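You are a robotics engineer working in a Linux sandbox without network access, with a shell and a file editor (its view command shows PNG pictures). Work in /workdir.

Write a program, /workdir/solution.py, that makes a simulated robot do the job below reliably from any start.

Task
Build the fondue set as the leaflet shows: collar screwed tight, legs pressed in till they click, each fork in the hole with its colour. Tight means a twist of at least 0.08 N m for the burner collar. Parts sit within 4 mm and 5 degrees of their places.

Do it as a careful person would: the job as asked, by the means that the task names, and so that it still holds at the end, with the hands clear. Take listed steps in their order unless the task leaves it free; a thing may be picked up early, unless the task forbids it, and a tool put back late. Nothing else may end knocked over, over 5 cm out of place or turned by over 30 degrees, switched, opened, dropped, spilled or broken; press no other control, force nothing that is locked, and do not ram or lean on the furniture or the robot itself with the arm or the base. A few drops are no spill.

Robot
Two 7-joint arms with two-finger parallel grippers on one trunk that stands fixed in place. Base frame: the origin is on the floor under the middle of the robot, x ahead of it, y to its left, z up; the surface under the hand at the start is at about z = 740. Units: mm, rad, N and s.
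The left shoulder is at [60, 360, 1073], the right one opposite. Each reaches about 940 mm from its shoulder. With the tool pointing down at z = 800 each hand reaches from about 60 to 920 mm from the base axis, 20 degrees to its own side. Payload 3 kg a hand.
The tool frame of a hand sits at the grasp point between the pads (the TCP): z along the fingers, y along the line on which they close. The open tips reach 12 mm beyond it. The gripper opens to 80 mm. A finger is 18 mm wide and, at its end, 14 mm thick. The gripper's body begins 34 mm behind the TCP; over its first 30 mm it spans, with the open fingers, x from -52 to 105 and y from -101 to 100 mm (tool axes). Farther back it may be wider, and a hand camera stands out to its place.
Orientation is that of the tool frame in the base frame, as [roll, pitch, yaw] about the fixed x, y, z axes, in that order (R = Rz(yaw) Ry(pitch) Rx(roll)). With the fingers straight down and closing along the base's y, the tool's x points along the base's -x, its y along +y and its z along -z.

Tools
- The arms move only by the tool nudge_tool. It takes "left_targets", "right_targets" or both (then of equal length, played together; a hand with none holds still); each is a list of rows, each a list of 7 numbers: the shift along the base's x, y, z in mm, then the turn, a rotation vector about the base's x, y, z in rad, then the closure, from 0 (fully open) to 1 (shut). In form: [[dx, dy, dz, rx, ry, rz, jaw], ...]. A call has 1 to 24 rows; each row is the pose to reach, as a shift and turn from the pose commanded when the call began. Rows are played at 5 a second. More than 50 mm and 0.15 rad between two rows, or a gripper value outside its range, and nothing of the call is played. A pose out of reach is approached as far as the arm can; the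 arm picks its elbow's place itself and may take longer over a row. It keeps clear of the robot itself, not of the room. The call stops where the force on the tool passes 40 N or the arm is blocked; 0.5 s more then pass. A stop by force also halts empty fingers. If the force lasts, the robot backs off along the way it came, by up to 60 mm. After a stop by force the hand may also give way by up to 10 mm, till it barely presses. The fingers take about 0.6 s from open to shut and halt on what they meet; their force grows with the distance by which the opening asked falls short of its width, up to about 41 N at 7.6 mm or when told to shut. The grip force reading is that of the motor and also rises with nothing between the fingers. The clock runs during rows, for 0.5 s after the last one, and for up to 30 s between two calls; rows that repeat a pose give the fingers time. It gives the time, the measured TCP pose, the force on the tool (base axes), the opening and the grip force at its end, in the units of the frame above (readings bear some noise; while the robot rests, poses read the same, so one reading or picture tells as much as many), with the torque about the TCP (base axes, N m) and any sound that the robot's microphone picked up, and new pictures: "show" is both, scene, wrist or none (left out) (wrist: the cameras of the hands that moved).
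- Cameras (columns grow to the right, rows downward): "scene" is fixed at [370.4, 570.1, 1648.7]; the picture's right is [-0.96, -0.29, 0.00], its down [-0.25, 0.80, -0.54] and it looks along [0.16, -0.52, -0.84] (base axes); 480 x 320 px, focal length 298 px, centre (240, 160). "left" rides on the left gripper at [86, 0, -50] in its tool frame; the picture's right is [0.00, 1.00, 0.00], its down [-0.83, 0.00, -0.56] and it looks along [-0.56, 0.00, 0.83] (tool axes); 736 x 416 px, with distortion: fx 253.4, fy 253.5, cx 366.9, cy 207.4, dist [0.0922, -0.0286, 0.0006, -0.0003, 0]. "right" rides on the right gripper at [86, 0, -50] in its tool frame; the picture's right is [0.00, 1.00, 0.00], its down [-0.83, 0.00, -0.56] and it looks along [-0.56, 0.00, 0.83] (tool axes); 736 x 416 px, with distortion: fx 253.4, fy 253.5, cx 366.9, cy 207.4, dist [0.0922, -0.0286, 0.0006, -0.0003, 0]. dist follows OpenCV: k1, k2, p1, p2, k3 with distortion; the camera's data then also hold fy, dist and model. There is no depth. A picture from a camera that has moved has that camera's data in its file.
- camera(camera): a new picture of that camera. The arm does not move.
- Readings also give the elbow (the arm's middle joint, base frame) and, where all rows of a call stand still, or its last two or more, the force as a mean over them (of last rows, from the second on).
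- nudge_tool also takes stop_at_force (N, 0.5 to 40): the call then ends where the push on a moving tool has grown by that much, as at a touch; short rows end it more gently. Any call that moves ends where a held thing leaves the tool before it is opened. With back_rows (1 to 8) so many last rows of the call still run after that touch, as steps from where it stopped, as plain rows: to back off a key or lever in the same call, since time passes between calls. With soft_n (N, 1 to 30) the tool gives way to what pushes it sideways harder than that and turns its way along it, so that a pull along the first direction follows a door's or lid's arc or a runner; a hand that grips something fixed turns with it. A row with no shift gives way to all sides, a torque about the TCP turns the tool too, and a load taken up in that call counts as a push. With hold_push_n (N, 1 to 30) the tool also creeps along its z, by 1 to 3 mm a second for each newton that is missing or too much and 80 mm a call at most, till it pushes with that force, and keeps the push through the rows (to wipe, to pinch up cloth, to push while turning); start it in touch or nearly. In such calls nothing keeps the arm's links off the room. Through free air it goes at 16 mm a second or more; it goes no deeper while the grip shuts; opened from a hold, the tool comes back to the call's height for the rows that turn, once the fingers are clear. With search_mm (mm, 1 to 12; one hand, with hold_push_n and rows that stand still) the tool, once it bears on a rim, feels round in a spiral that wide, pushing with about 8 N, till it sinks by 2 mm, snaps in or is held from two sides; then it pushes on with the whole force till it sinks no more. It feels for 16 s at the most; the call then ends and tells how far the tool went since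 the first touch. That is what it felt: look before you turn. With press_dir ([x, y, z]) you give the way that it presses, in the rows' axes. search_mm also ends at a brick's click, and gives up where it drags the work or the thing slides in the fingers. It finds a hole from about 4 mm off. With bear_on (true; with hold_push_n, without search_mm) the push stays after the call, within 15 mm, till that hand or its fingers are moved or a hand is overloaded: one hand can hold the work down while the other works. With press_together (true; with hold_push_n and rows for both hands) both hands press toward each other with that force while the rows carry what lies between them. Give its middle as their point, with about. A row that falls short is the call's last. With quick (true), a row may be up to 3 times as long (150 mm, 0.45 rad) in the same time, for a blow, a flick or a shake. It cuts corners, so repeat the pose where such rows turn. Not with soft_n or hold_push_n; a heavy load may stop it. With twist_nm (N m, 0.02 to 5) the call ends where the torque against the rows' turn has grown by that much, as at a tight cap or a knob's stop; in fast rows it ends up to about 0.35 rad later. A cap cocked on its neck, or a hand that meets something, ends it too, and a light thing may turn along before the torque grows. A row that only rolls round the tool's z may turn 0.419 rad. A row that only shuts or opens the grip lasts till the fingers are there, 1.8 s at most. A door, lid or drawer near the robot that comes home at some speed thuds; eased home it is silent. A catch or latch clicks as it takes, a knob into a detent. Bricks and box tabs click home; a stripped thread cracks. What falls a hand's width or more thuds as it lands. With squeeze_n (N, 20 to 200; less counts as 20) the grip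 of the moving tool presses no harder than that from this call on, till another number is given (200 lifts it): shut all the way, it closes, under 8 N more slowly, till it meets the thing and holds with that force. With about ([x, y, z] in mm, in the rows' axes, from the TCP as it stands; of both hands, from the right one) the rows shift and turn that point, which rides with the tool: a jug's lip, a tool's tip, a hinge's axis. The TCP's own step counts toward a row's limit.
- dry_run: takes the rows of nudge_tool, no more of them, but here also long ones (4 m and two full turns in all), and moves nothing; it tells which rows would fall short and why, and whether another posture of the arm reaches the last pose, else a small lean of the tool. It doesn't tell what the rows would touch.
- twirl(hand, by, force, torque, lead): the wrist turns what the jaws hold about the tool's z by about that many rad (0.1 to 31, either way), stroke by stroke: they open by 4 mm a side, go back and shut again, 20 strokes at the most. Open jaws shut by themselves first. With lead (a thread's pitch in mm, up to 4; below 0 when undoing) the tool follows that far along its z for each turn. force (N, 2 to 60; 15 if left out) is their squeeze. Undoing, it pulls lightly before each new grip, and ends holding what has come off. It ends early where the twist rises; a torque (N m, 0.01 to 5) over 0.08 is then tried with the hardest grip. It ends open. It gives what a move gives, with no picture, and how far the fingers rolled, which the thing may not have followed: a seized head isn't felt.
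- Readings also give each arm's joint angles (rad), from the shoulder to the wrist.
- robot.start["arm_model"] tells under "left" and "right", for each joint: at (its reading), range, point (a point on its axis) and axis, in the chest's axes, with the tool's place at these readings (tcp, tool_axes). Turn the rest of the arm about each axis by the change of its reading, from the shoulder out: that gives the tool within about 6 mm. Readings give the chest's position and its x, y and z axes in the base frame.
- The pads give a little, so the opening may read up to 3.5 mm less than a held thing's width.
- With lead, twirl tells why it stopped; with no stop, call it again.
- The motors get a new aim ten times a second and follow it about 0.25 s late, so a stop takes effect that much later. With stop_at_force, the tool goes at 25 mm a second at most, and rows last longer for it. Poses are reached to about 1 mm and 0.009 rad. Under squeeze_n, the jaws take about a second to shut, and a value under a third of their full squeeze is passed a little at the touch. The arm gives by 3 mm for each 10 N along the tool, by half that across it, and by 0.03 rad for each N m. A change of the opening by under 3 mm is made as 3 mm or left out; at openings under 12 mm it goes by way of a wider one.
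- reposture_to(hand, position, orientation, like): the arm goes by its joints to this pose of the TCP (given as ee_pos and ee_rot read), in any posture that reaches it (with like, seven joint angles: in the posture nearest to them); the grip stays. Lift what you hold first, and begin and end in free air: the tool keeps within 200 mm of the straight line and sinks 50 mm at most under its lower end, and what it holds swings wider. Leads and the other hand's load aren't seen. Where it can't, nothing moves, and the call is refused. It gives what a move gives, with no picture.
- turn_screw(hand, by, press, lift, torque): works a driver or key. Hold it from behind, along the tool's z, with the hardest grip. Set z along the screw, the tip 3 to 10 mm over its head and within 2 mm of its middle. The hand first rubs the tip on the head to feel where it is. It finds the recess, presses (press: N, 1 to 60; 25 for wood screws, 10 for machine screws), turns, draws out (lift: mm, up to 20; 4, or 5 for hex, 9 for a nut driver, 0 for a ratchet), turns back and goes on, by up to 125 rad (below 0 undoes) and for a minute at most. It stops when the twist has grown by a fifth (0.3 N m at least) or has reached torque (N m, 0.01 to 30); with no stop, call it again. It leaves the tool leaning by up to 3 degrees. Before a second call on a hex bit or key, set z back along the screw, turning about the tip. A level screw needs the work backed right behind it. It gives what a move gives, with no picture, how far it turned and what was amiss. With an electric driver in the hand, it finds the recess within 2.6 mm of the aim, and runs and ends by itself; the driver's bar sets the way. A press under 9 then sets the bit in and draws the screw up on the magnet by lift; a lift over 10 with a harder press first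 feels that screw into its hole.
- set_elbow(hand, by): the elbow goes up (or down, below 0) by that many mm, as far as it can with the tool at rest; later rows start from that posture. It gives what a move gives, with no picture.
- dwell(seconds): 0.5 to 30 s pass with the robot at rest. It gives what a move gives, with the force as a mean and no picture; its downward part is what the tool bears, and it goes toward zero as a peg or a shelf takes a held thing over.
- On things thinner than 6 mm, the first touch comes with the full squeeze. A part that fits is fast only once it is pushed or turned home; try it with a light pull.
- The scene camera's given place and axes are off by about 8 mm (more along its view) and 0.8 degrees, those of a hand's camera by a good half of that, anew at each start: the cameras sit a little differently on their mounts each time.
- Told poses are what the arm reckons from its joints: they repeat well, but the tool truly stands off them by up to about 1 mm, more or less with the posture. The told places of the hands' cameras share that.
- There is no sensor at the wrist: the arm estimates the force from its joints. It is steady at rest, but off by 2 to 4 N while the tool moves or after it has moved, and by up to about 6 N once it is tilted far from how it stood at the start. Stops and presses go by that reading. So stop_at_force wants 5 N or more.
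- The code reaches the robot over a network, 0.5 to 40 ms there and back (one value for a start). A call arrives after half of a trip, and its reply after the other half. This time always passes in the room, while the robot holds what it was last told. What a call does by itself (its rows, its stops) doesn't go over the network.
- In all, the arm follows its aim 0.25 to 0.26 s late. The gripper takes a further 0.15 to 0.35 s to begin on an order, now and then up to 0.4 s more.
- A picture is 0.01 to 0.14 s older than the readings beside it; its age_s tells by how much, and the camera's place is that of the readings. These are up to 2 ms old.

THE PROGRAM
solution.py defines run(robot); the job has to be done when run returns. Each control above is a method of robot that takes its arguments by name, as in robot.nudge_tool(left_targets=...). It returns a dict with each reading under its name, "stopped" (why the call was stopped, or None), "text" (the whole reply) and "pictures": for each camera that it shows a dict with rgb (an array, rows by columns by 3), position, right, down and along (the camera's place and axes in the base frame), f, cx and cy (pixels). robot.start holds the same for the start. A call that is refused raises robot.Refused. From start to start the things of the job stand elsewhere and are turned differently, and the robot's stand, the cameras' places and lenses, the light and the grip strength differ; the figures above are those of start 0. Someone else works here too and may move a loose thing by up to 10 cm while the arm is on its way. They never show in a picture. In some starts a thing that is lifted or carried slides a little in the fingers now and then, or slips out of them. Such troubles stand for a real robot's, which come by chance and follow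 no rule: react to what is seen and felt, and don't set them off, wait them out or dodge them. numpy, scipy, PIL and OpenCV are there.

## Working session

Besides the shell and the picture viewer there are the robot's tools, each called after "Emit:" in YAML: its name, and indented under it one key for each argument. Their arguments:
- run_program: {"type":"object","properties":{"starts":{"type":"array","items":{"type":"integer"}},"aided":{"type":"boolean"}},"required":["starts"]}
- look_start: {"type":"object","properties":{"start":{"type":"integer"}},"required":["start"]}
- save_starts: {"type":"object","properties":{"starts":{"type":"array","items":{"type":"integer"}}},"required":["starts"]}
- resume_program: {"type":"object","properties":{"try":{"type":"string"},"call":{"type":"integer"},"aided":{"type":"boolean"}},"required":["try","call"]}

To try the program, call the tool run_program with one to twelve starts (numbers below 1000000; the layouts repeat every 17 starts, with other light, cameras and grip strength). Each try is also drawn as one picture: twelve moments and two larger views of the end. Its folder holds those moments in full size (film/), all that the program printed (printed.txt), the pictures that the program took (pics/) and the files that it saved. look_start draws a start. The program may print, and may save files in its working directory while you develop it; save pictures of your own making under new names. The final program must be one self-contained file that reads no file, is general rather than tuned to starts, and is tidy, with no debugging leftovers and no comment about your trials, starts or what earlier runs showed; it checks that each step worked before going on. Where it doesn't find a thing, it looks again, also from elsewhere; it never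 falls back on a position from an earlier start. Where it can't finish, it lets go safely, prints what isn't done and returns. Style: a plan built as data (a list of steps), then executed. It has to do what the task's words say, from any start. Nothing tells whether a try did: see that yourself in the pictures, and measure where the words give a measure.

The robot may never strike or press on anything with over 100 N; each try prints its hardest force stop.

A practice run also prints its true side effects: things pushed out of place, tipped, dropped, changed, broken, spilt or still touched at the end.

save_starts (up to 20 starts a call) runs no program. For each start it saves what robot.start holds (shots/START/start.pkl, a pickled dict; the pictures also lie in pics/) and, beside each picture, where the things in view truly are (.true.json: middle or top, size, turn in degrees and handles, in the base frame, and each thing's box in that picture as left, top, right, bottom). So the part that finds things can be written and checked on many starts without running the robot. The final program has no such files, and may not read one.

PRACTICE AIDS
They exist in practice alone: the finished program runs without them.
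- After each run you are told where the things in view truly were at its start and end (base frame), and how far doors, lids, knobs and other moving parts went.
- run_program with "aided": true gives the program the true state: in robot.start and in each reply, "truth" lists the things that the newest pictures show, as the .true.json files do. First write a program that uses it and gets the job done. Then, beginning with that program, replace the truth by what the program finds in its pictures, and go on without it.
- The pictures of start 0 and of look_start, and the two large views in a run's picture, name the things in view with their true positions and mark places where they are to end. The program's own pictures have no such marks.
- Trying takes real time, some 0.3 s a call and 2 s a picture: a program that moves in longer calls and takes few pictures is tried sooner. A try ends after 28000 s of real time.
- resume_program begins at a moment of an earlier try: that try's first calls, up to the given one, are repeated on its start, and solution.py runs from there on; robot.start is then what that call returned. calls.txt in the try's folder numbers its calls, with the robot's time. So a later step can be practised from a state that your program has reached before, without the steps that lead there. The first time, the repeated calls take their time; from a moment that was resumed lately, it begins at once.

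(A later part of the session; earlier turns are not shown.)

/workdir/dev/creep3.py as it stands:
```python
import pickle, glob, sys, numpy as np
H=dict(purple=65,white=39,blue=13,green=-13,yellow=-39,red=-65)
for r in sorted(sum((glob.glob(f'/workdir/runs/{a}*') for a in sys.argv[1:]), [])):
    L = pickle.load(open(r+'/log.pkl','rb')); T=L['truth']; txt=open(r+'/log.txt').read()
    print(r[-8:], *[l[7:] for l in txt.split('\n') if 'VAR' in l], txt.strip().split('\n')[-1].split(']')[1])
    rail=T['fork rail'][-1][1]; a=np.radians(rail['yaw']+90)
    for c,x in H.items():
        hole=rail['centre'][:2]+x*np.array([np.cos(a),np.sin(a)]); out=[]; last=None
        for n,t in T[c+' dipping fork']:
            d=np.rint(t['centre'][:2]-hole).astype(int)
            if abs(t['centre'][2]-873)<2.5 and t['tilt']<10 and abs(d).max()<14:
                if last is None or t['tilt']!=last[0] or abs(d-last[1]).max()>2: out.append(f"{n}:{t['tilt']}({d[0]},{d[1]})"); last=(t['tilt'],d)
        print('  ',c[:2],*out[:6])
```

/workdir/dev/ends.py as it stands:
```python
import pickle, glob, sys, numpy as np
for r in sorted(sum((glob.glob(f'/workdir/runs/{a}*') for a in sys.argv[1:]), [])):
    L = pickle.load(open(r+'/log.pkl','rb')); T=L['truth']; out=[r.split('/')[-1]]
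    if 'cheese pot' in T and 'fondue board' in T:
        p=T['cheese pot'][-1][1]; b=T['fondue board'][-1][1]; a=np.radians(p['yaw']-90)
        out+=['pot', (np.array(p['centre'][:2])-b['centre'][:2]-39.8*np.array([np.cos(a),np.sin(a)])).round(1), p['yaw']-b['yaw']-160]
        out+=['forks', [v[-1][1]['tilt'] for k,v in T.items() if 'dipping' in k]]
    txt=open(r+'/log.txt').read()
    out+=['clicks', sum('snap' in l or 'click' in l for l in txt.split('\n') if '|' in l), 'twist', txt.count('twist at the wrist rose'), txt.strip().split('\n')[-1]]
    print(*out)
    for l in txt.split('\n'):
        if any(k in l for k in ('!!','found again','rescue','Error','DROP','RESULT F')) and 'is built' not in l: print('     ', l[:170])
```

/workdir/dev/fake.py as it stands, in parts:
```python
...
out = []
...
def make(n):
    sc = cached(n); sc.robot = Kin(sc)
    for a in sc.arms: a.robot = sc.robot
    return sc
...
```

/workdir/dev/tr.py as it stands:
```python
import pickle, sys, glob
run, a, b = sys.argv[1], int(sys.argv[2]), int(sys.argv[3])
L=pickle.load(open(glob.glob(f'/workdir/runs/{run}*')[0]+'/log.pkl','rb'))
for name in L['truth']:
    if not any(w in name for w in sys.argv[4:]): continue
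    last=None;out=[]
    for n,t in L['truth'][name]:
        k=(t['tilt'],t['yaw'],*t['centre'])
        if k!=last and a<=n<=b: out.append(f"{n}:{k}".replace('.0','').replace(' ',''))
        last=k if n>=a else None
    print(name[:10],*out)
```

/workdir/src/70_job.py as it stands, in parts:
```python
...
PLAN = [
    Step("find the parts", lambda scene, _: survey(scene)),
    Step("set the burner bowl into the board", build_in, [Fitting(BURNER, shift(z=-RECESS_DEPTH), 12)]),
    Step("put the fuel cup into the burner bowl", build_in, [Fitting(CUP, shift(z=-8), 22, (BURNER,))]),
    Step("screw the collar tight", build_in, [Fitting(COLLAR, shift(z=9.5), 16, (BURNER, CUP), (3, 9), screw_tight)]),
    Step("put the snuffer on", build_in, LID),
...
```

Emit:
run_program:
  starts: [105,111,102,109,110,112,104,113]
  aided: true

```text
start 105: the program ran to its end; ended at 1125 s after 480 calls; force stops 0; side effects: none; picture: runs/039_start105/film.png
truly, at the start (base frame, mm): fondue board middle [663.0, -200.0, 761.0], turned -90.0 degrees; burner bowl middle [531.0, -456.0, 753.0], turned -78.0 degrees; fuel cup middle [487.0, -364.0, 756.0], turned -55.0 degrees; snuffer middle [748.0, -416.0, 753.0], turned -142.0 degrees; pot ring middle [541.0, -661.0, 748.0], turned 57.0 degrees; cheese pot middle [793.0, -640.0, 778.0], turned 86.0 degrees; fork rail middle [873.0, 186.0, 762.0], turned -47.0 degrees; red dipping fork middle [643.0, 142.0, 760.0], turned -86.0 degrees; yellow dipping fork middle [635.0, 244.0, 760.0], turned -86.0 degrees; green dipping fork middle [649.0, 74.0, 760.0], turned -86.0 degrees; blue dipping fork middle [638.0, 210.0, 760.0], turned -86.0 degrees; white dipping fork middle [646.0, 108.0, 760.0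], turned -86.0 degrees; purple dipping fork middle [640.0, 176.0, 760.0], turned -86.0 degrees; pickle bowl middle [802.0, 37.0, 761.0], turned 82.0 degrees; pickle bowl middle [827.0, -101.0, 761.0], turned 13.0 degrees; pickle bowl middle [862.0, -233.0, 761.0], turned 179.0 degrees
truly, at the end (base frame, mm): fondue board middle [663.0, -200.0, 761.0], turned -90.0 degrees; burner bowl middle [531.0, -456.0, 753.0], turned -78.0 degrees; fuel cup middle [487.0, -364.0, 756.0], turned -55.0 degrees; snuffer middle [748.0, -416.0, 753.0], turned -142.0 degrees; pot ring middle [541.0, -661.0, 748.0], turned 57.0 degrees; cheese pot middle [793.0, -640.0, 778.0], turned 86.0 degrees; fork rail middle [664.0, -55.0, 788.0], turned -90.0 degrees; red dipping fork middle [602.0, -51.0, 873.0], turned 113.0 degrees; yellow dipping fork middle [629.0, -51.0, 873.0], turned 113.0 degrees; green dipping fork middle [655.0, -50.0, 873.0], turned 113.0 degrees; blue dipping fork middle [682.0, -50.0, 873.0], turned 113.0 degrees; white dipping fork middle [710.0, -50.0, 873.0], turned 113.0 degrees; purple dipping fork middle [735.0, -49.0, 873.0], turned 113.0 degrees; pickle bowl middle [802.0, 37.0, 761.0], turned 82.0 degrees; pickle bowl middle [827.0, -101.0, 761.0], turned 13.0 degrees; pickle bowl middle [862.0, -233.0, 761.0], turned 179.0 degrees

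start 111: the program ran to its end; ended at 1021 s after 443 calls; force stops 0; side effects: none; picture: runs/039_start111/film.png
truly, at the start (base frame, mm): fondue board middle [544.0, 10.0, 761.0], turned -90.0 degrees; burner bowl middle [407.0, -261.0, 753.0], turned -85.0 degrees; fuel cup middle [371.0, -86.0, 756.0], turned 135.0 degrees; snuffer middle [339.0, 105.0, 753.0], turned 112.0 degrees; pot ring middle [436.0, -418.0, 748.0], turned -10.0 degrees; cheese pot middle [613.0, -317.0, 778.0], turned -2.0 degrees; fork rail middle [665.0, 364.0, 762.0], turned 10.0 degrees; red dipping fork middle [472.0, 335.0, 760.0], turned -84.0 degrees; yellow dipping fork middle [460.0, 436.0, 760.0], turned -84.0 degrees; green dipping fork middle [480.0, 267.0, 760.0], turned -84.0 degrees; blue dipping fork middle [464.0, 402.0, 760.0], turned -84.0 degrees; white dipping fork middle [476.0, 301.0, 760.0], turned -84.0 degrees; purple dipping fork middle [468.0, 369.0, 760.0], turned -84.0 degrees; pickle bowl middle [740.0, -8.0, 761.0], turned 6.0 degrees; pickle bowl middle [740.0, -103.0, 761.0], turned 3.0 degrees; pickle bowl middle [759.0, 185.0, 761.0], turned 43.0 degrees
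truly, at the end (base frame, mm): fondue board middle [544.0, 10.0, 761.0], turned -90.0 degrees; burner bowl middle [407.0, -261.0, 753.0], turned -85.0 degrees; fuel cup middle [371.0, -86.0, 756.0], turned 135.0 degrees; snuffer middle [339.0, 105.0, 753.0], turned 112.0 degrees; pot ring middle [436.0, -418.0, 748.0], turned -10.0 degrees; cheese pot middle [613.0, -317.0, 778.0], turned -2.0 degrees; fork rail middle [545.0, 156.0, 788.0], turned -90.0 degrees; red dipping fork middle [485.0, 159.0, 873.0], turned 109.0 degrees; yellow dipping fork middle [511.0, 160.0, 873.0], turned 110.0 degrees; green dipping fork middle [537.0, 160.0, 873.0], turned 95.0 degrees; blue dipping fork middle [565.0, 160.0, 873.0], turned 112.0 degrees; white dipping fork middle [591.0, 162.0, 873.0], turned 114.0 degrees; purple dipping fork middle [616.0, 161.0, 873.0], turned 113.0 degrees; pickle bowl middle [740.0, -8.0, 761.0], turned 6.0 degrees; pickle bowl middle [740.0, -103.0, 761.0], turned 3.0 degrees; pickle bowl middle [759.0, 185.0, 761.0], turned 43.0 degrees

start 102: the program ran to its end; ended at 1143 s after 464 calls; force stops 0; side effects: none; picture: runs/039_start102/film.png
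truly, at the start (base frame, mm): fondue board middle [667.0, -30.0, 761.0], turned -89.0 degrees; snuffer middle [471.0, -9.0, 753.0], turned -75.0 degrees; pot ring middle [518.0, -458.0, 748.0], turned -22.0 degrees; cheese pot middle [766.0, -388.0, 778.0], turned 90.0 degrees; fork rail middle [745.0, 340.0, 762.0], turned -177.0 degrees; red dipping fork middle [531.0, 318.0, 760.0], turned -95.0 degrees; yellow dipping fork middle [540.0, 420.0, 760.0], turned -95.0 degrees; green dipping fork middle [526.0, 250.0, 760.0], turned -95.0 degrees; blue dipping fork middle [537.0, 386.0, 760.0], turned -95.0 degrees; white dipping fork middle [528.0, 284.0, 760.0], turned -95.0 degrees; purple dipping fork middle [534.0, 352.0, 760.0], turned -95.0 degrees; pickle bowl middle [826.0, 214.0, 761.0], turned -136.0 degrees; pickle bowl middle [846.0, 87.0, 761.0], turned 131.0 degrees; pickle bowl middle [839.0, -168.0, 761.0], turned -43.0 degrees; burner collar middle [474.0, -108.0, 752.0], turned 62.0 degrees; stand leg middle [474.0, 161.0, 800.0], turned -86.0 degrees
truly, at the end (base frame, mm): fondue board middle [667.0, -30.0, 761.0], turned -89.0 degrees; burner bowl middle [495.0, -261.0, 753.0], turned -99.0 degrees; fuel cup middle [461.0, -187.0, 756.0], turned -175.0 degrees; snuffer middle [471.0, -9.0, 753.0], turned -75.0 degrees; pot ring middle [518.0, -458.0, 748.0], turned -22.0 degrees; cheese pot middle [766.0, -388.0, 778.0], turned 90.0 degrees; fork rail middle [663.0, 115.0, 788.0], turned -89.0 degrees; red dipping fork middle [594.0, 118.0, 873.0], turned 111.0 degrees; yellow dipping fork middle [620.0, 118.0, 873.0], turned 112.0 degrees; green dipping fork middle [645.0, 118.0, 873.0], turned 111.0 degrees; blue dipping fork middle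 [672.0, 119.0, 873.0], turned 109.0 degrees; white dipping fork middle [696.0, 122.0, 873.0], turned -66.0 degrees; purple dipping fork middle [721.0, 124.0, 873.0], turned 114.0 degrees; pickle bowl middle [826.0, 214.0, 761.0], turned -136.0 degrees; pickle bowl middle [846.0, 87.0, 761.0], turned 131.0 degrees; pickle bowl middle [839.0, -168.0, 761.0], turned -43.0 degrees

start 109: the program ran to its end; ended at 1100 s after 459 calls; force stops 4, the hardest at 52 N; side effects: none; picture: runs/039_start109/film.png
truly, at the start (base frame, mm): fondue board middle [667.0, 7.0, 761.0], turned -92.0 degrees; burner bowl middle [539.0, -302.0, 753.0], turned 12.0 degrees; fuel cup middle [516.0, -198.0, 756.0], turned -176.0 degrees; snuffer middle [498.0, 71.0, 753.0], turned -73.0 degrees; pot ring middle [564.0, -471.0, 748.0], turned 165.0 degrees; cheese pot middle [830.0, -344.0, 778.0], turned -63.0 degrees; fork rail middle [818.0, 351.0, 762.0], turned -177.0 degrees; red dipping fork middle [643.0, 386.0, 760.0], turned -91.0 degrees; yellow dipping fork middle [645.0, 488.0, 760.0], turned -91.0 degrees; green dipping fork middle [642.0, 318.0, 760.0], turned -91.0 degrees; blue dipping fork middle [645.0, 454.0, 760.0], turned -91.0 degrees; white dipping fork middle [643.0, 352.0, 760.0], turned -91.0 degrees; purple dipping fork middle [644.0, 420.0, 760.0], turned -91.0 degrees; pickle bowl middle [834.0, 142.0, 761.0], turned 124.0 degrees; pickle bowl middle [838.0, 11.0, 761.0], turned 19.0 degrees; pickle bowl middle [846.0, -157.0, 761.0], turned 36.0 degrees
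truly, at the end (base frame, mm): fondue board middle [667.0, 7.0, 761.0], turned -92.0 degrees; burner bowl middle [539.0, -302.0, 753.0], turned 12.0 degrees; fuel cup middle [516.0, -198.0, 756.0], turned -176.0 degrees; snuffer middle [498.0, 71.0, 753.0], turned -73.0 degrees; pot ring middle [564.0, -471.0, 748.0], turned 165.0 degrees; cheese pot middle [830.0, -344.0, 778.0], turned -63.0 degrees; fork rail middle [670.0, 153.0, 788.0], turned -92.0 degrees; red dipping fork middle [601.0, 159.0, 873.0], turned 66.0 degrees; yellow dipping fork middle [627.0, 158.0, 873.0], turned 108.0 degrees; green dipping fork middle [651.0, 159.0, 873.0], turned 111.0 degrees; blue dipping fork middle [690.0, 145.0, 873.0], turned 116.0 degrees; white dipping fork middle [702.0, 159.0, 873.0], turned 111.0 degrees; purple dipping fork middle [727.0, 144.0, 873.0], turned 111.0 degrees; pickle bowl middle [834.0, 142.0, 761.0], turned 124.0 degrees; pickle bowl middle [838.0, 11.0, 761.0], turned 19.0 degrees; pickle bowl middle [846.0, -157.0, 761.0], turned 36.0 degrees

start 110: the program ran to its end; ended at 1245 s after 541 calls; force stops 0; side effects: none; picture: runs/039_start110/film.png
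truly, at the start (base frame, mm): fondue board middle [663.0, -150.0, 761.0], turned -90.0 degrees; burner bowl middle [497.0, -416.0, 753.0], turned -95.0 degrees; fuel cup middle [605.0, -376.0, 756.0], turned -128.0 degrees; snuffer middle [486.0, -107.0, 753.0], turned -163.0 degrees; pot ring middle [526.0, -627.0, 748.0], turned 63.0 degrees; cheese pot middle [805.0, -536.0, 778.0], turned -29.0 degrees; fork rail middle [852.0, 158.0, 762.0], turned -37.0 degrees; red dipping fork middle [537.0, 208.0, 760.0], turned -86.0 degrees; yellow dipping fork middle [529.0, 309.0, 760.0], turned -86.0 degrees; green dipping fork middle [541.0, 140.0, 760.0], turned -86.0 degrees; blue dipping fork middle [532.0, 275.0, 760.0], turned -86.0 degrees; white dipping fork middle [539.0, 174.0, 760.0], turned -86.0 degrees; purple dipping fork middle [534.0, 242.0, 760.0], turned -86.0 degrees; pickle bowl middle [863.0, -60.0, 761.0], turned -2.0 degrees; pickle bowl middle [829.0, -149.0, 761.0], turned -85.0 degrees; pickle bowl middle [834.0, -295.0, 761.0], turned -149.0 degrees
truly, at the end (base frame, mm): fondue board middle [663.0, -150.0, 761.0], turned -90.0 degrees; burner bowl middle [497.0, -416.0, 753.0], turned -95.0 degrees; fuel cup middle [605.0, -376.0, 756.0], turned -128.0 degrees; snuffer middle [486.0, -107.0, 753.0], turned -163.0 degrees; pot ring middle [526.0, -627.0, 748.0], turned 63.0 degrees; cheese pot middle [805.0, -536.0, 778.0], turned -29.0 degrees; fork rail middle [662.0, -5.0, 788.0], turned -90.0 degrees; red dipping fork middle [594.0, -2.0, 873.0], turned 112.0 degrees; yellow dipping fork middle [617.0, 3.0, 873.0], turned 112.0 degrees; green dipping fork middle [646.0, -2.0, 873.0], turned 110.0 degrees; blue dipping fork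 middle [670.0, 1.0, 873.0], turned -112.0 degrees; white dipping fork middle [695.0, 1.0, 873.0], turned 112.0 degrees; purple dipping fork middle [720.0, 3.0, 873.0], turned 112.0 degrees; pickle bowl middle [863.0, -60.0, 761.0], turned -2.0 degrees; pickle bowl middle [829.0, -149.0, 761.0], turned -85.0 degrees; pickle bowl middle [834.0, -295.0, 761.0], turned -149.0 degrees

start 112: the program ran to its end; ended at 1002 s after 441 calls; force stops 0; side effects: none; picture: runs/039_start112/film.png
truly, at the start (base frame, mm): fondue board middle [557.0, 45.0, 761.0], turned -88.0 degrees; burner bowl middle [476.0, -220.0, 753.0], turned -101.0 degrees; snuffer middle [373.0, 39.0, 753.0], turned -90.0 degrees; pot ring middle [426.0, -382.0, 748.0], turned -7.0 degrees; cheese pot middle [652.0, -411.0, 778.0], turned 87.0 degrees; fork rail middle [775.0, 393.0, 762.0], turned -168.0 degrees; red dipping fork middle [551.0, 378.0, 760.0], turned -95.0 degrees; yellow dipping fork middle [558.0, 480.0, 760.0], turned -95.0 degrees; green dipping fork middle [546.0, 310.0, 760.0], turned -95.0 degrees; blue dipping fork middle [556.0, 446.0, 760.0], turned -95.0 degrees; white dipping fork middle [548.0, 344.0, 760.0], turned -95.0 degrees; purple dipping fork middle [553.0, 412.0, 760.0], turned -95.0 degrees; pickle bowl middle [741.0, 179.0, 761.0], turned 165.0 degrees; pickle bowl middle [594.0, -241.0, 761.0], turned 85.0 degrees; pickle bowl middle [749.0, -90.0, 761.0], turned -106.0 degrees; burner collar middle [382.0, -45.0, 752.0], turned -7.0 degrees
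truly, at the end (base frame, mm): fondue board middle [557.0, 45.0, 761.0], turned -88.0 degrees; burner bowl middle [476.0, -220.0, 753.0], turned -101.0 degrees; fuel cup middle [398.0, -139.0, 756.0], turned 89.0 degrees; snuffer middle [373.0, 39.0, 753.0], turned -90.0 degrees; pot ring middle [426.0, -382.0, 748.0], turned -7.0 degrees; cheese pot middle [652.0, -411.0, 778.0], turned 87.0 degrees; fork rail middle [550.0, 190.0, 788.0], turned -88.0 degrees; red dipping fork middle [481.0, 192.0, 873.0], turned 113.0 degrees; yellow dipping fork middle [508.0, 191.0, 873.0], turned 112.0 degrees; green dipping fork middle [533.0, 193.0, 873.0], turned 113.0 degrees; blue dipping fork middle [558.0, 196.0, 873.0], turned 115.0 degrees; white dipping fork middle [584.0, 196.0, 873.0], turned 115.0 degrees; purple dipping fork middle [608.0, 199.0, 873.0], turned 115.0 degrees; pickle bowl middle [741.0, 179.0, 761.0], turned 165.0 degrees; pickle bowl middle [594.0, -241.0, 761.0], turned 85.0 degrees; pickle bowl middle [749.0, -90.0, 761.0], turned -106.0 degrees

start 104: the program ran to its end; ended at 950 s after 434 calls; force stops 0; side effects: none; picture: runs/039_start104/film.png
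truly, at the start (base frame, mm): fondue board middle [661.0, 8.0, 761.0], turned -90.0 degrees; burner bowl middle [548.0, -281.0, 753.0], turned -157.0 degrees; fuel cup middle [499.0, -167.0, 756.0], turned -59.0 degrees; snuffer middle [495.0, 20.0, 753.0], turned -3.0 degrees; pot ring middle [593.0, -466.0, 748.0], turned -11.0 degrees; cheese pot middle [836.0, -392.0, 778.0], turned -13.0 degrees; fork rail middle [929.0, 359.0, 762.0], turned 62.0 degrees; red dipping fork middle [640.0, 364.0, 760.0], turned -106.0 degrees; yellow dipping fork middle [669.0, 462.0, 760.0], turned -106.0 degrees; green dipping fork middle [621.0, 298.0, 760.0], turned -106.0 degrees; blue dipping fork middle [659.0, 429.0, 760.0], turned -106.0 degrees; white dipping fork middle [631.0, 331.0, 760.0], turned -106.0 degrees; purple dipping fork middle [650.0, 396.0, 760.0], turned -106.0 degrees; pickle bowl middle [834.0, 131.0, 761.0], turned -152.0 degrees; pickle bowl middle [833.0, 21.0, 761.0], turned -35.0 degrees; pickle bowl middle [842.0, -182.0, 761.0], turned -7.0 degrees
truly, at the end (base frame, mm): fondue board middle [661.0, 8.0, 761.0], turned -90.0 degrees; burner bowl middle [548.0, -281.0, 753.0], turned -157.0 degrees; fuel cup middle [499.0, -167.0, 756.0], turned -59.0 degrees; snuffer middle [495.0, 20.0, 753.0], turned -3.0 degrees; pot ring middle [593.0, -466.0, 748.0], turned -11.0 degrees; cheese pot middle [836.0, -392.0, 778.0], turned -13.0 degrees; fork rail middle [661.0, 154.0, 788.0], turned -90.0 degrees; red dipping fork middle [596.0, 158.0, 873.0], turned 112.0 degrees; yellow dipping fork middle [617.0, 159.0, 873.0], turned 112.0 degrees; green dipping fork middle [645.0, 158.0, 873.0], turned 109.0 degrees; blue dipping fork middle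 [667.0, 161.0, 873.0], turned 111.0 degrees; white dipping fork middle [693.0, 161.0, 873.0], turned 112.0 degrees; purple dipping fork middle [720.0, 159.0, 873.0], turned 112.0 degrees; pickle bowl middle [834.0, 131.0, 761.0], turned -152.0 degrees; pickle bowl middle [833.0, 21.0, 761.0], turned -35.0 degrees; burner collar middle [494.0, -70.0, 752.0], turned -84.0 degrees

start 113: the program ran to its end; ended at 926 s after 403 calls; force stops 0; side effects: none; picture: runs/039_start113/film.png
truly, at the start (base frame, mm): fondue board middle [660.0, -94.0, 761.0], turned -90.0 degrees; burner bowl middle [511.0, -352.0, 753.0], turned 50.0 degrees; fuel cup middle [501.0, -247.0, 756.0], turned 131.0 degrees; snuffer middle [482.0, -69.0, 753.0], turned 40.0 degrees; pot ring middle [510.0, -512.0, 748.0], turned -96.0 degrees; cheese pot middle [728.0, -382.0, 778.0], turned 91.0 degrees; fork rail middle [824.0, 198.0, 762.0], turned 95.0 degrees; red dipping fork middle [578.0, 252.0, 760.0], turned -83.0 degrees; yellow dipping fork middle [565.0, 354.0, 760.0], turned -83.0 degrees; green dipping fork middle [587.0, 185.0, 760.0], turned -83.0 degrees; blue dipping fork middle [569.0, 320.0, 760.0], turned -83.0 degrees; white dipping fork middle [582.0, 219.0, 760.0], turned -83.0 degrees; purple dipping fork middle [574.0, 286.0, 760.0], turned -83.0 degrees; pickle bowl middle [825.0, 52.0, 761.0], turned -114.0 degrees; pickle bowl middle [842.0, -82.0, 761.0], turned -133.0 degrees; pickle bowl middle [822.0, -185.0, 761.0], turned -69.0 degrees
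truly, at the end (base frame, mm): fondue board middle [660.0, -94.0, 761.0], turned -90.0 degrees; burner bowl middle [511.0, -352.0, 753.0], turned 50.0 degrees; fuel cup middle [501.0, -247.0, 756.0], turned 131.0 degrees; snuffer middle [482.0, -69.0, 753.0], turned 40.0 degrees; pot ring middle [510.0, -512.0, 748.0], turned -96.0 degrees; cheese pot middle [728.0, -382.0, 778.0], turned 91.0 degrees; fork rail middle [659.0, 52.0, 788.0], turned -90.0 degrees; red dipping fork middle [591.0, 55.0, 873.0], turned 111.0 degrees; yellow dipping fork middle [617.0, 55.0, 873.0], turned 110.0 degrees; green dipping fork middle [643.0, 55.0, 873.0], turned 110.0 degrees; blue dipping fork middle [668.0, 56.0, 873.0], turned 112.0 degrees; white dipping fork middle [693.0, 56.0, 873.0], turned 113.0 degrees; purple dipping fork middle [720.0, 56.0, 873.0], turned 112.0 degrees; pickle bowl middle [825.0, 52.0, 761.0], turned -114.0 degrees; pickle bowl middle [842.0, -82.0, 761.0], turned -133.0 degrees; pickle bowl middle [822.0, -185.0, 761.0], turned -69.0 degrees
```

```bash
cd /workdir; python3 dev/creep3.py 039; python3 dev/ends.py 039 | grep -v VAR | cut -c1-150; cat tmp/fake_c0.txt | sed 's/{[^}]*}//g; s/  */ /g' | cut -c1-420
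```

```text
start102 VAR ((-2.8, 2.8), (-0.013, 0.013), 1)  END rss=345 t=1143 real=2092
   pu 142:2(-2,4) 143:3(-3,5) 269:6(-7,7) 312:7(-7,7)
   wh 269:2(-2,3) 270:4(-5,5) 360:5(-5,6)
   bl 312:2(-4,4) 359:3(-4,4)
   gr 359:2(-3,3) 360:3(-5,3)
   ye 410:2(-3,4) 432:3(-3,4)
   re 449:2(-3,3) 450:3(-4,4)
start104 VAR ((-2.8, 2.8), (-0.013, 0.013), -2.5)  END rss=324 t=950 real=1657
   pu 165:2(-2,2) 320:3(-3,3) 321:4(-6,4) 361:5(-6,5)
   wh 230:2(-2,2) 320:3(-4,4) 321:5(-6,5) 416:6(-7,7) 417:7(-7,7)
   bl 280:2(-1,2) 320:4(-4,5) 321:7(-7,7)
   gr 321:2(-3,3)
   ye 362:2(-3,3) 363:3(-5,3) 409:4(-5,5)
   re 416:2(0,4)
start105 VAR ((2.8, 2.8), (0.013, 0.013), 1)  END rss=398 t=1125 real=1831
   pu 155:2(2,3) 156:3(4,4) 236:4(5,5) 355:5(6,6)
   wh 236:2(2,3) 237:3(5,4) 306:4(5,5) 355:5(6,5)
   bl 306:2(2,4) 307:3(3,4) 355:4(5,5)
   gr 355:2(2,4) 356:3(4,4)
   ye 405:2(4,3)
   re 458:2(3,4)
start109 VAR ((-2.8, 2.8), (-0.013, 0.013), 1)  END rss=324 t=1100 real=1907
   pu 148:2(-1,3) 149:5(-6,4) 210:6(-6,6) 315:7(-6,8) 322:6(-7,-6) 328:7(-7,-8)
   wh 210:1(-1,3) 211:2(-1,3) 322:6(-5,7) 327:5(-5,5) 328:6(-5,7) 338:7(-6,7)
   bl 271:2(-1,3) 272:5(-6,3) 308:6(-6,6) 315:7(-6,7) 320:6(-5,7) 322:7(-7,-8)
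   gr 338:2(-3,4) 339:4(-5,5) 378:5(-6,6)
   ye 378:2(-3,4) 379:3(-4,4)
   re 445:2(-3,3) 446:3(-4,4)
start110 VAR ((-3.2, 1.2), (-0.013, 0.015), 1)  END rss=310 t=1245 real=2011
   pu 162:1(-2,3) 163:4(-5,2) 352:6(-7,7) 462:7(-7,7)
   wh 245:3(-3,4) 352:4(-5,5) 407:5(-6,6)
   bl 352:2(-2,2) 353:3(-4,5) 407:4(-5,6)
   gr 407:2(-3,3)
   ye 462:2(-3,3) 463:5(-6,6) 517:6(-5,8)
   re 517:2(-3,3)
start111 VAR ((2.8, 2.8), (0.013, 0.013), 1)  END rss=340 t=1020 real=1750
   pu 145:2(2,3) 146:3(5,3) 204:4(5,4) 412:5(6,5)
   wh 204:2(2,2) 205:4(6,4) 266:5(6,5) 412:6(7,6)
   bl 266:2(2,3) 267:5(7,4)
   gr 309:2(3,2) 310:3(5,1) 360:4(5,3)
   ye 360:2(3,2) 361:4(5,3)
   re 412:2(3,3) 413:3(5,3)
start112 VAR ((-3.2, 1.2), (-0.013, 0.015), 1)  END rss=323 t=1002 real=1719
   pu 136:2(-2,3) 137:5(-7,5) 161:6(-7,6)
   wh 238:2(-3,4) 239:3(-4,4) 376:4(-5,5)
   bl 288:1(-2,3) 289:4(-4,5)
   gr 331:1(-2,2) 332:2(-3,2)
   ye 376:2(-3,2)
   re 419:2(-3,2) 420:3(-4,4)
start113 VAR ((-2.8, 2.8), (-0.013, 0.013), -2.5)  END rss=324 t=926 real=1627
   pu 146:1(-2,2) 147:2(-2,2) 272:3(-4,3)
   wh 210:2(-2,2) 272:3(-4,4) 348:4(-5,4)
   bl 272:2(-2,3) 309:3(-4,3)
   gr 309:2(-2,2)
   ye 349:2(-3,3)
   re 386:2(-2,3)
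039_start102 pot [  59.2 -358. ] 19.0 forks [3, 3, 3, 3, 5, 7] clicks 0 twist 0 [464] END rss=345 t=1143 real=2092
      [168] !! Mishap with the white fork: it slipped out of the fingers.
      [180]   found again white fork [528.4 283.3 759.5] lean 89 board [-132.  317.   -6.] (0.7, [528.0, 283.0, 760.0], 90)
      [226] !! Mishap with the white fork: it slipped out of the fingers.
      [241]   found again white fork [680.9 261.3 746.1] lean 89 board [ 20. 291. -20.] (0.3, [681.0, 261.0, 746.0], 90)
039_start104 pot [ 184.  -361.2] -83.0 forks [2, 4, 2, 7, 7, 5] clicks 0 twist 0 [434] END rss=324 t=950 real=1657
039_start105 pot [  90.3 -437.2] 16.0 forks [2, 2, 3, 4, 5, 5] clicks 0 twist 0 [480] END rss=398 t=1125 real=1831
039_start109 pot [ 198.5 -332.9] -131.0 forks [3, 3, 5, 7, 7, 7] clicks 0 twist 0 [459] END rss=324 t=1100 real=1907
      [307] !! Mishap with the green fork: the left arm was stopped: stopped in row 2 (left hand): the force on the tool passed its limit at 47 N (the
      [314] !! Mishap with the green fork: the left arm was stopped: stopped in row 2 (left hand): the force on the tool passed its limit at 50 N (the
      [321] !! Mishap with the green fork: the left arm was stopped: stopped in row 3 (left hand): the force on the tool passed its limit at 48 N (the
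      [328] !! Mishap with the green fork: the left arm was stopped: stopped in row 3 (left hand): the force on the tool passed its limit at 52 N (the
      [403] !! Mishap with the red fork: it slipped out of the fingers.
      [416]   found again red fork [644.5 384.9 759.3] lean 90 board [-33. 377.  -7.] (0.9, [644.0, 385.0, 760.0], 90)
039_start110 pot [ 161.3 -351.2] -99.0 forks [2, 6, 2, 4, 5, 7] clicks 0 twist 0 [541] END rss=310 t=1245 real=2011
      [306] !! Mishap with the blue fork: it slipped out of the fingers.
      [321]   found again blue fork [759.4 132.4 748.9] lean 87 board [ 96. 282. -18.] (3.5, [758.0, 131.0, 746.0], 90)
039_start111 pot [  70.4 -287.2] -72.0 forks [3, 4, 4, 5, 6, 5] clicks 0 twist 0 [443] END rss=340 t=1020 real=1750
      [277]   rescue green fork
      [293] !! Mishap with the green fork: the left arm finds no way.
039_start112 pot [  55.3 -453.9] 15.0 forks [3, 2, 2, 4, 4, 6] clicks 0 twist 0 [441] END rss=323 t=1002 real=1719
      [185] !! Mishap with the white fork: it slipped out of the fingers.
      [206]   found again white fork [527.8 548.1 747. ] lean 90 board [ -8. 504. -21.] (1.3, [528.0, 549.0, 746.0], 90)
039_start113 pot [  28.2 -288.7] 21.0 forks [2, 2, 2, 3, 4, 3] clicks 0 twist 0 [403] END rss=324 t=926 real=1627
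2: snuR0.5 bowR1.7 > L0.4 L0.5 L0.3 L0.4 rinR0.4 potR0.9 bowR0.9 bowR1.3 bowL1.3 raiL4.7 purL3.4(74,150) > purL2.0(74,200) whiL2.8(74,200) bluL2.6(74,200) greL1.0(74,204) yelL0.6(74,153) redL0.4(74,153) | 910s sim 432s
3: snuR0.5 bowR1.0 > bowR1.1 > R0.4 R0.4 R0.4 R0.3 rinR0.4 potR0.9 bowR0.9 bowR1.1 bowR1.2 raiL4.2 purL2.8(74,200) > purL1.7(74,200) whiL4.0(74,150) > whiL1.7(74,200) bluL2.7(74,200) greL8.4(119,150) > greL1.7(74,200) yelL0.5(74,153) redL0.6(74,153) | 1006s sim 482s
4: snuR0.4 bowR1.0 > raiL4.2 > R0.5 R0.5 R0.4 R0.5 rinR0.3 potR0.8 bowR0.8 bowR1.2 bowL1.8 [!! Mishap with the pickle bowl: the left arm finds no way.] [!! Mishap with the pickle bowl: the left arm finds no way.] > bowL1.8 [!! Mishap with the pickle bowl: the left arm finds no way.] [!! Mishap with the pickle bowl: the left arm finds no way.] > bowL1.8 [!! Mishap with the pickle bowl: the left arm finds no way.] [!! 
5: snuL0.9 bowR1.1 > bowL1.6 > L0.4 L0.5 L0.3 L0.4 rinR0.4 potR1.0 bowR0.8 bowR0.8 bowL1.0 raiL4.7 purL3.2(74,200) whiL2.7(74,200) > whiL2.0(74,200) bluL2.6(74,200) > bluL2.0(74,200) greL1.5(74,204) yelL0.9(74,153) redL0.8(74,153) | 1004s sim 419s
6: snuR0.5 bowR1.9 > R0.5 R0.5 L0.4 R0.4 rinR0.3 potR0.9 bowR0.9 bowR1.2 bowL1.7 raiL4.3 purL2.8(74,200) > purL1.6(74,200) whiL2.9(74,200) > whiL1.6(74,200) bluL2.8(74,150) > bluL1.6(74,200) greL1.6(74,204) yelL0.4(74,153) redL0.4(74,153) | 987s sim 272s
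7: snuL0.5 bowR1.7 > L0.4 L0.5 L0.3 L0.4 rinR0.4 potR0.9 bowR0.9 bowR1.3 bowL1.2 raiL4.3 purL2.7(74,200) > purL2.1(74,200) whiL2.8(74,200) > whiL2.1(74,200) bluL2.8(74,200) > bluL2.0(74,200) greL1.4(74,204) yelL0.9(74,153) redL0.8(74,153) | 1002s sim 209s
```

```bash
cd /workdir; for r in 104 113; do grep -E 'inserted|picked|  pick ' runs/039_start$r/log.txt | cut -c1-140; done; python3 dev/tr.py 039_start104 300 330 rail green blue | cut -c1-600; cat tmp/fake_c0.txt | tail -n +7 | sed 's/{[^}]*}//g; s/  */ /g' | cut -c1-420
```

```text
[71]   pick left [929. 359. 763.] cost 2.6 grip [40.  0. 38.] z [-0.34  0.   -0.94] q [-0.07  1.03  0.03  1.05  0.21  0.77 -0.67]
[83]   picked: op 43.9 F [2.4 0.5 1. ] M [ 0.19 -0.11 -0.19]
[92]   pick left [785. 525. 763.] cost 0.8 grip [ 0.  0. 36.] z [-0.  0. -1.] q [-0.22  0.83 -0.    1.32  0.    0.99 -0.75]
[100]   picked: op 43.9 F [ 0.6  2.8 -0.1] M [-0.45 -0.05 -0.05]
[112]   inserted at [ 0.12 -0.46  0.16] F [ 1.4  1.4 -1.1]
[115]   pick left [650. 396. 760.] cost 8.1 grip [ 10.   0. 150.] z [-0.88  0.   -0.48] q [ 0.02  0.31 -0.    2.33  1.39  0.13 -1.62]
[125]   picked: op 10.6 F [1.1 0.7 3.1] M [-0.05  0.1  -0.35]
[134]   pick left [575. 595. 747.] cost 2.0 grip [ 10.   0. 200.] z [-0.96  0.   -0.28] q [-0.59  0.27  0.01  2.38  0.62  0.44 -1.66]
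[145]   picked: op 10.6 F [0.2 0.1 0.2] M [-0.02 -0.04 -0.07]
[165]   inserted at [ 1.79 -2.45 -0.08] F [-0.6 -0.2  4.5]
[179]   pick left [630. 332. 761.] cost 2.9 grip [ 10.   0. 150.] z [-0.96  0.   -0.28] q [-0.07  0.24  0.12  2.47  0.24  0.17 -0.48]
[190]   picked: op 10.3 F [ 0.8 -0.1 -0.1] M [ 0.01 -0.11  0.08]
[198]   pick left [575. 560. 747.] cost 1.8 grip [ 10.   0. 200.] z [-0.96  0.   -0.28] q [-0.79  0.17  0.39  2.64  0.49  0.1  -0.89]
[208]   picked: op 10.6 F [ 0.6  0.1 -0.4] M [ 0.02 -0.03 -0.05]
[230]   inserted at [ 1.7  -2.72 -0.68] F [-0.4  0.8  3.3]
[243]   pick left [659. 429. 761.] cost 2.7 grip [ 10.   0. 200.] z [-0.96  0.   -0.28] q [-0.29  0.22  0.14  2.48  0.44  0.21 -0.86]
[253]   picked: op 10.3 F [ 0.9 -0.5  0.5] M [-0.05 -0.05 -0.11]
[280]   inserted at [ 0.15 -3.23  0.11] F [-0.3  0.2  5.4]
[292]   pick left [621. 299. 760.] cost 0.7 grip [  4.   0. 138.] z [-0.96  0.   -0.28] q [ 0.01  0.27  0.1   2.45  0.17  0.15 -0.35]
[301]   picked: op 10.8 F [-0.1  0.  -1.4] M [ 0.11 -0.22 -0.01]
[321]   inserted at [ 2.06 -2.28  0.06] F [0.6 1.6 5.1]
[333]   pick left [669. 463. 761.] cost 0.6 grip [  4.   0. 153.] z [-0.96  0.   -0.28] q [-0.26  0.35  0.07  2.28  0.38  0.28 -0.83]
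[343]   picked: op 10.8 F [0.3 1.3 1.7] M [-0.16 -0.05  0.04]
[362]   inserted at [ 3.67 -2.77  0.1 ] F [0.5 0.7 2.3]
[374]   pick left [640. 365. 761.] cost 0.5 grip [  4.   0. 153.] z [-0.96  0.   -0.28] q [-0.15  0.27  0.13  2.44  0.29  0.18 -0.6 ]
[386]   picked: op 10.8 F [0.4 0.5 0.9] M [-0.1   0.04 -0.02]
[416]   inserted at [ 2.67 -2.9   0.17] F [-1.  -0.2  6. ]
[64]   pick left [824. 197. 763.] cost 1.0 grip [ 0.  0. 36.] z [-0.  0. -1.] q [ 0.21  1.   -0.    1.01  0.    1.13  0.29]
[74]   picked: op 43.9 F [-0.5 -0.6  1.9] M [-0.02  0.07  0.06]
[87]   inserted at [-0.37  0.05  0.04] F [ 1.2 -2.  -1.2]
[90]   pick left [573. 286. 760.] cost 3.1 grip [ 10.   0. 150.] z [-0.96  0.   -0.28] q [ 0.38  0.14 -0.24  2.63 -0.35  0.11  0.6 ]
[105]   picked: op 10.9 F [ 1.2 -0.2  0.9] M [-0.22  0.21  0.09]
[116]   pick left [610. 455. 747.] cost 1.6 grip [ 10.   0. 200.] z [-0.96  0.   -0.28] q [-0.44  0.16  0.26  2.67  0.25  0.04 -0.44]
[124]   picked: op 10.4 F [ 1.7 -1.5  3.1] M [-0.17  0.34  0.09]
[146]   inserted at [ 2.04 -2.33  2.7 ] F [ 1.2 -0.3 -0.8]
[159]   pick left [582. 219. 760.] cost 3.2 grip [ 10.   0. 150.] z [-0.96  0.   -0.28] q [ 0.48  0.18 -0.21  2.54 -0.4   0.17  0.78]
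[169]   picked: op 10.7 F [0.9 0.9 0.6] M [-0.4   0.16  0.17]
[182]   pick left [645. 455. 747.] cost 1.7 grip [ 10.   0. 200.] z [-0.96  0.   -0.28] q [-0.31  0.27  0.06  2.41  0.61  0.32 -1.35]
[190]   picked: op 10.7 F [ 1.  -0.7  1.1] M [-0.18  0.34  0.04]
[210]   inserted at [ 2.53 -2.9  -0.54] F [-2.   0.   3.4]
[222]   pick left [569. 321. 760.] cost 3.7 grip [ 10.   0. 150.] z [-0.96  0.   -0.28] q [ 0.29  0.12 -0.23  2.67 -0.3   0.08  0.48]
[231]   picked: op 10.7 F [ 1.2 -0.2  1.7] M [-0.25  0.24  0.03]
[243]   pick left [575. 455. 747.] cost 1.6 grip [ 10.   0. 150.] z [-0.96  0.   -0.28] q [-0.39  0.19  0.21  2.62  0.21  0.06 -0.4 ]
[251]   picked: op 10.7 F [-0.1 -0.7  1.1] M [-0.12  0.15 -0.01]
[272]   inserted at [ 2.45 -3.59  0.33] F [ 0.3 -1.6 -0.3]
[284]   pick left [586. 186. 760.] cost 1.5 grip [  4.   0. 153.] z [-0.96  0.   -0.28] q [ 0.54  0.23 -0.21  2.5  -0.41  0.19  0.85]
[292]   picked: op 10.9 F [ 1.4 -1.   0.7] M [-0.12 -0.02  0.12]
[309]   inserted at [ 3.22 -2.88  0.37] F [-0.7 -0.5  4. ]
[322]   pick left [565. 354. 760.] cost 0.4 grip [  4.   0. 138.] z [-0.96  0.   -0.28] q [ 0.18  0.15 -0.18  2.65 -0.18  0.06  0.31]
[331]   picked: op 10.9 F [ 1.1 -0.7  0.8] M [-0.16  0.11  0.17]
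[349]   inserted at [ 3.51 -3.26 -0.02] F [ 1.6 -3.2  3.4]
[360]   pick left [578. 254. 760.] cost 0.4 grip [  4.   0. 153.] z [-0.96  0.   -0.28] q [ 0.48  0.17 -0.28  2.6  -0.37  0.11  0.68]
[369]   picked: op 10.9 F [1.2 0.2 1.8] M [-0.25  0.26  0.04]
[386]   inserted at [ 2.3  -2.93  0.07] F [ 0.9 -1.4  3.4]
fork rail 300:(0,-90,662,153,788) 320:(0,-90,662,154,788) 321:(0,-90,661,154,788)
green dipp 300:(90,-107,621,300,760) 302:(90,-107,621,300,795) 304:(89,-109,603,304,988) 305:(76,-136,594,280,968) 306:(56,-170,592,265,954) 307:(35,155,603,247,953) 308:(10,120,620,207,961) 309:(0,107,649,154,964) 310:(0,107,649,153,965) 312:(0,107,649,154,964) 316:(0,108,649,153,925) 319:(0,107,650,154,923) 320:(0,108,648,156,894) 321:(2,109,645,157,874) 322:(2,109,645,157,873)
blue dippi 300:(2,109,672,155,873) 320:(4,109,670,159,873) 321:(7,110,667,161,873)
```

```bash
cd /workdir; cat dev/fk7.py dev/fk8.py
```

```text
import pickle, glob, sys, numpy as np
np.set_printoptions(precision=2, suppress=True, linewidth=200)
H=dict(red=-65,yellow=-39,green=-13,blue=13,white=39,purple=65); rows=[]
for r in sorted(sum((glob.glob(f'/workdir/runs/{a}*') for a in sys.argv[1:]), [])):
    L = pickle.load(open(r+'/log.pkl','rb')); T=L['truth']; out=[]
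    if 'fork rail' not in T: continue
    for c,x in H.items():
        seq=T[c+' dipping fork']; k=next((i for i,(n,t) in enumerate(seq) if t['tilt']<10 and t['centre'][2]<905 and abs(t['centre'][2]-873)<33 and seq[i-1][1]['centre'][2]>910 and seq[i-1][1]['tilt']<10 and seq[i-1][1]['centre'][2]<930),None)
        if k is None: continue
        n,t=seq[k-1]; rail=[q for m,q in T['fork rail'] if m<=n][-1]; a=np.radians(rail['yaw']+90)
        if abs(rail['centre'][2]-788)>2: continue
        d=np.array(t['centre'][:2])-rail['centre'][:2]-x*np.array([np.cos(a),np.sin(a)])
        rows.append([*d,t['tilt']]); out.append(f"({d[0]:.0f},{d[1]:.0f},{t['tilt']})")
    if len(sys.argv)<3: print(r[-8:],*out)
rows=np.array(rows); print(len(rows),'mean',rows.mean(0),'sd',rows.std(0), np.bincount(rows[:,2].astype(int)))
import pickle, glob, sys, numpy as np
np.set_printoptions(precision=1, suppress=True, linewidth=200); rows=[]
for r in sorted(sum((glob.glob(f'/workdir/runs/{a}*') for a in sys.argv[1:]), [])):
    L = pickle.load(open(r+'/log.pkl','rb')); T=L['truth']; out=[]
    for f in L['fits']:
        if f['kind'].endswith(' fork') and abs(f['slack'][3]-0.06)<1e-6 and f['m']:
            t=[t for n,t in T[f['kind'].replace(' fork',' dipping fork')] if n<=f['n']][-1]; b=f['best']
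            mid=b[:3,3]+107.5*b[:3,2]; lean=np.degrees(np.arccos(b[2,2]))
            rows.append([*(mid-t['centre'])[:2], lean-t['tilt'], t['tilt']]); out.append(f"{t['tilt']}:{lean:.1f}/{f['m']:.2f}")
    print(r[-3:],*out[:14])
rows=np.array(rows); print(len(rows), rows.mean(0), rows.std(0))
```

```bash
cd /workdir; ps aux | grep fake | head -3; sed -n 3p tmp/fake_c0.txt | sed 's/{[^}]*}//g; s/  */ /g; s/Mishap with the//g' | cut -c380-1500; wc -l tmp/fake_c0.txt
```

```text
agent    14750  0.0  0.0   4320  2680 ?        S    02:42   0:00 grep fake
o way.] > bowL1.8 [!!  pickle bowl: the left arm finds no way.] [!!  pickle bowl: the left arm finds no way.] > bowL1.8 [!!  pickle bowl: the left arm finds no way.] [!!  pickle bowl: the left arm finds no way.] > bowL1.8 [!!  pickle bowl: the left arm finds no way.] [!!  pickle bowl: the left arm finds no way.] > bowL1.8 [!!  pickle bowl: the left arm finds no way.] [!!  pickle bowl: the left arm finds no way.] > bowL1.8 [!!  pickle bowl: the left arm finds no way.] [!!  pickle bowl: the left arm finds no way.] > bowL1.8 [!!  pickle bowl: the left arm finds no way.] [!!  pickle bowl: the left arm finds no way.] > bowL1.8 [!!  pickle bowl: the left arm finds no way.] [!!  pickle bowl: the left arm finds no way.] FAILED the left arm finds no way | 618s sim 349s
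6 tmp/fake_c0.txt
```

```bash
cd /workdir; kill 14417; cat dev/t11.py | head -50; cat > dev/g2.py <<'EOF'
from fake import *
n = int(sys.argv[1]); sc = make(n); _route = lib.route
class Stop(BaseException): pass
def route(room, goal, posture):
    try: return _route(room, goal, posture)
    except Trouble:
        sc = room.scene
        st = dict(level=sc.level, floor=sc.floor, low=sc.low, high=sc.high, things=[(t.kind.name, t.pose, t.seat) for t in sc.things],
            arms=[(a.mount, a.jaw, sc.things.index(a.held) if a.held in sc.things else None, a.grip, a.span) for a in sc.arms])
        rd = {k: v for k, v in room.arm.readings.items() if k.startswith(('left_', 'right_'))}
        pickle.dump((st, rd, room.arm.name, goal, posture, ''.join(traceback.format_stack()[-6:-1])), open(f'/workdir/tmp/noway{n}.pkl', 'wb')); raise Stop
lib.route = route
try:
    for st in PLAN[1:]: st.action(sc, st.fittings)
except Stop: sys.stdout.write('stopped ' + ' '.join(out[-8:]) + '\n')
EOF
cd dev; (timeout 550 python3 g2.py 4 &  timeout 550 python3 g2.py 10; wait)
```

```text
# offline planner test on true layouts
from lib import *
class Fake:
    class Refused(Exception): pass
    def __init__(s, n): s.start = pickle.load(open(f'/workdir/shots/{n}/start.pkl', 'rb'))
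def world(n):
    sc = Scene(Fake(n)); V, T = dataset(n)
    sc.low, sc.high = table_outline(V[:8], 740); sc.floor = 740
    sc.things = [Thing(*truth_pose(t)) for t in T if t['name'] not in ('stand leg','burner collar')]
    sc.board = [t for t in sc.things if t.kind is BOARD][0]; sc.board.seat = np.eye(4)
    for k in (COLLAR, LEAFLET, LEG_BLOCK): sc.expose(V[:8]); sc.things.append(Thing(k, search(V[:8], k, shift(z=740) @ k.rests[0], sc.low + 10, sc.high - 30, 1)[0][1]))
    sc.things += [Thing(LEG, sc.things[-1].pose @ h) for h in BLOCK_HOLES]
    racks = np.array([sc.loose(kind)[0].pose for kind in FORKS.values()]) @ inverse(FORK_IN_RACK)
    sc.things.append(Thing(FORK_RACK, shift(*np.median(spot(racks), 0)) @ turn(Z, np.median(heading(racks)))))
    return sc
def cached(n):
    f = f'/workdir/tmp/world{n}.pkl'
    if not os.path.exists(f):
        sc = world(n); pickle.dump((sc.low, sc.high, [(t.kind.name, t.pose) for t in sc.things]), open(f, 'wb'))
    sc = Scene(Fake(n)); sc.low, sc.high, L = pickle.load(open(f, 'rb')); sc.floor = 740
    K = {k.name: k for k in list(globals().values()) + list(FORKS.values()) if isinstance(k, Kind)}
    sc.things = [Thing(K[a], p) for a, p in L]; sc.board = [t for t in sc.things if t.kind is BOARD][0]; sc.board.seat = np.eye(4)
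    return sc
if __name__ == '__main__':
  for n in map(int, sys.argv[1:]):
    sc = cached(n); out = f'{n}:'; t0 = time.time()
    import lib
    def pk(sc, th, h): globals()['cur'] = th, h
    def sd(sc, arm, stop): global out; cur[0].pose = stop; out += f' <{cur[0].kind.name[:4]}{arm.name[0].upper()}{cur[1].cost:.1f} {spot(stop)[0]:.0f},{spot(stop)[1]:.0f}>'
    lib.pick, lib.set_down = pk, sd
    for i, st in enumerate(PLAN):
        if i == 4:
            try: bring_near(sc, PLAN[4:])
            except Trouble as e: out += f'[!!near {e}]'
        goal = sc.board.pose @ st.seat
        th = min(sc.loose(st.kind), key=lambda e: length(e.centre - spot(goal))); out += f' {st.kind.name.split()[-1][:3] if "fork" not in st.kind.name else st.kind.name[:3]}'
        try:
            for hop in range(3):
                h, stop = plan_carry(sc, th, goal)
                out += f'{h.arm.name[0].upper()}{h.cost:.1f}'
                if st.kind is RAIL or st.kind in FORKS.values(): out += f'({np.degrees(np.arccos(-h.grip.pose[2,2])):.0f}' + (f',{h.grip.pose[0,3]:.0f})' if st.kind is RAIL else f'{"u" if h.grip.pose[2,0]>0 else "d"})')
                if stop is None: break
                th.pose = stop; out += '>'
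        except Trouble as e: out += f'[!!{e}]'
        th.pose, th.seat = goal, st.seat
    print(n,out[out.index('snu')+7:].replace('leg',''), f'{time.time()-t0:.0f}s', flush=True)
stopped legR0.5 legR0.6 legR0.7 {260,90} {260,90} rinR0.6 potR0.5 {280,85}
stopped {260,90} {260,90} rinR0.3 potR0.8 {360,88} bowR0.8 bowR1.2 bowL1.8
```

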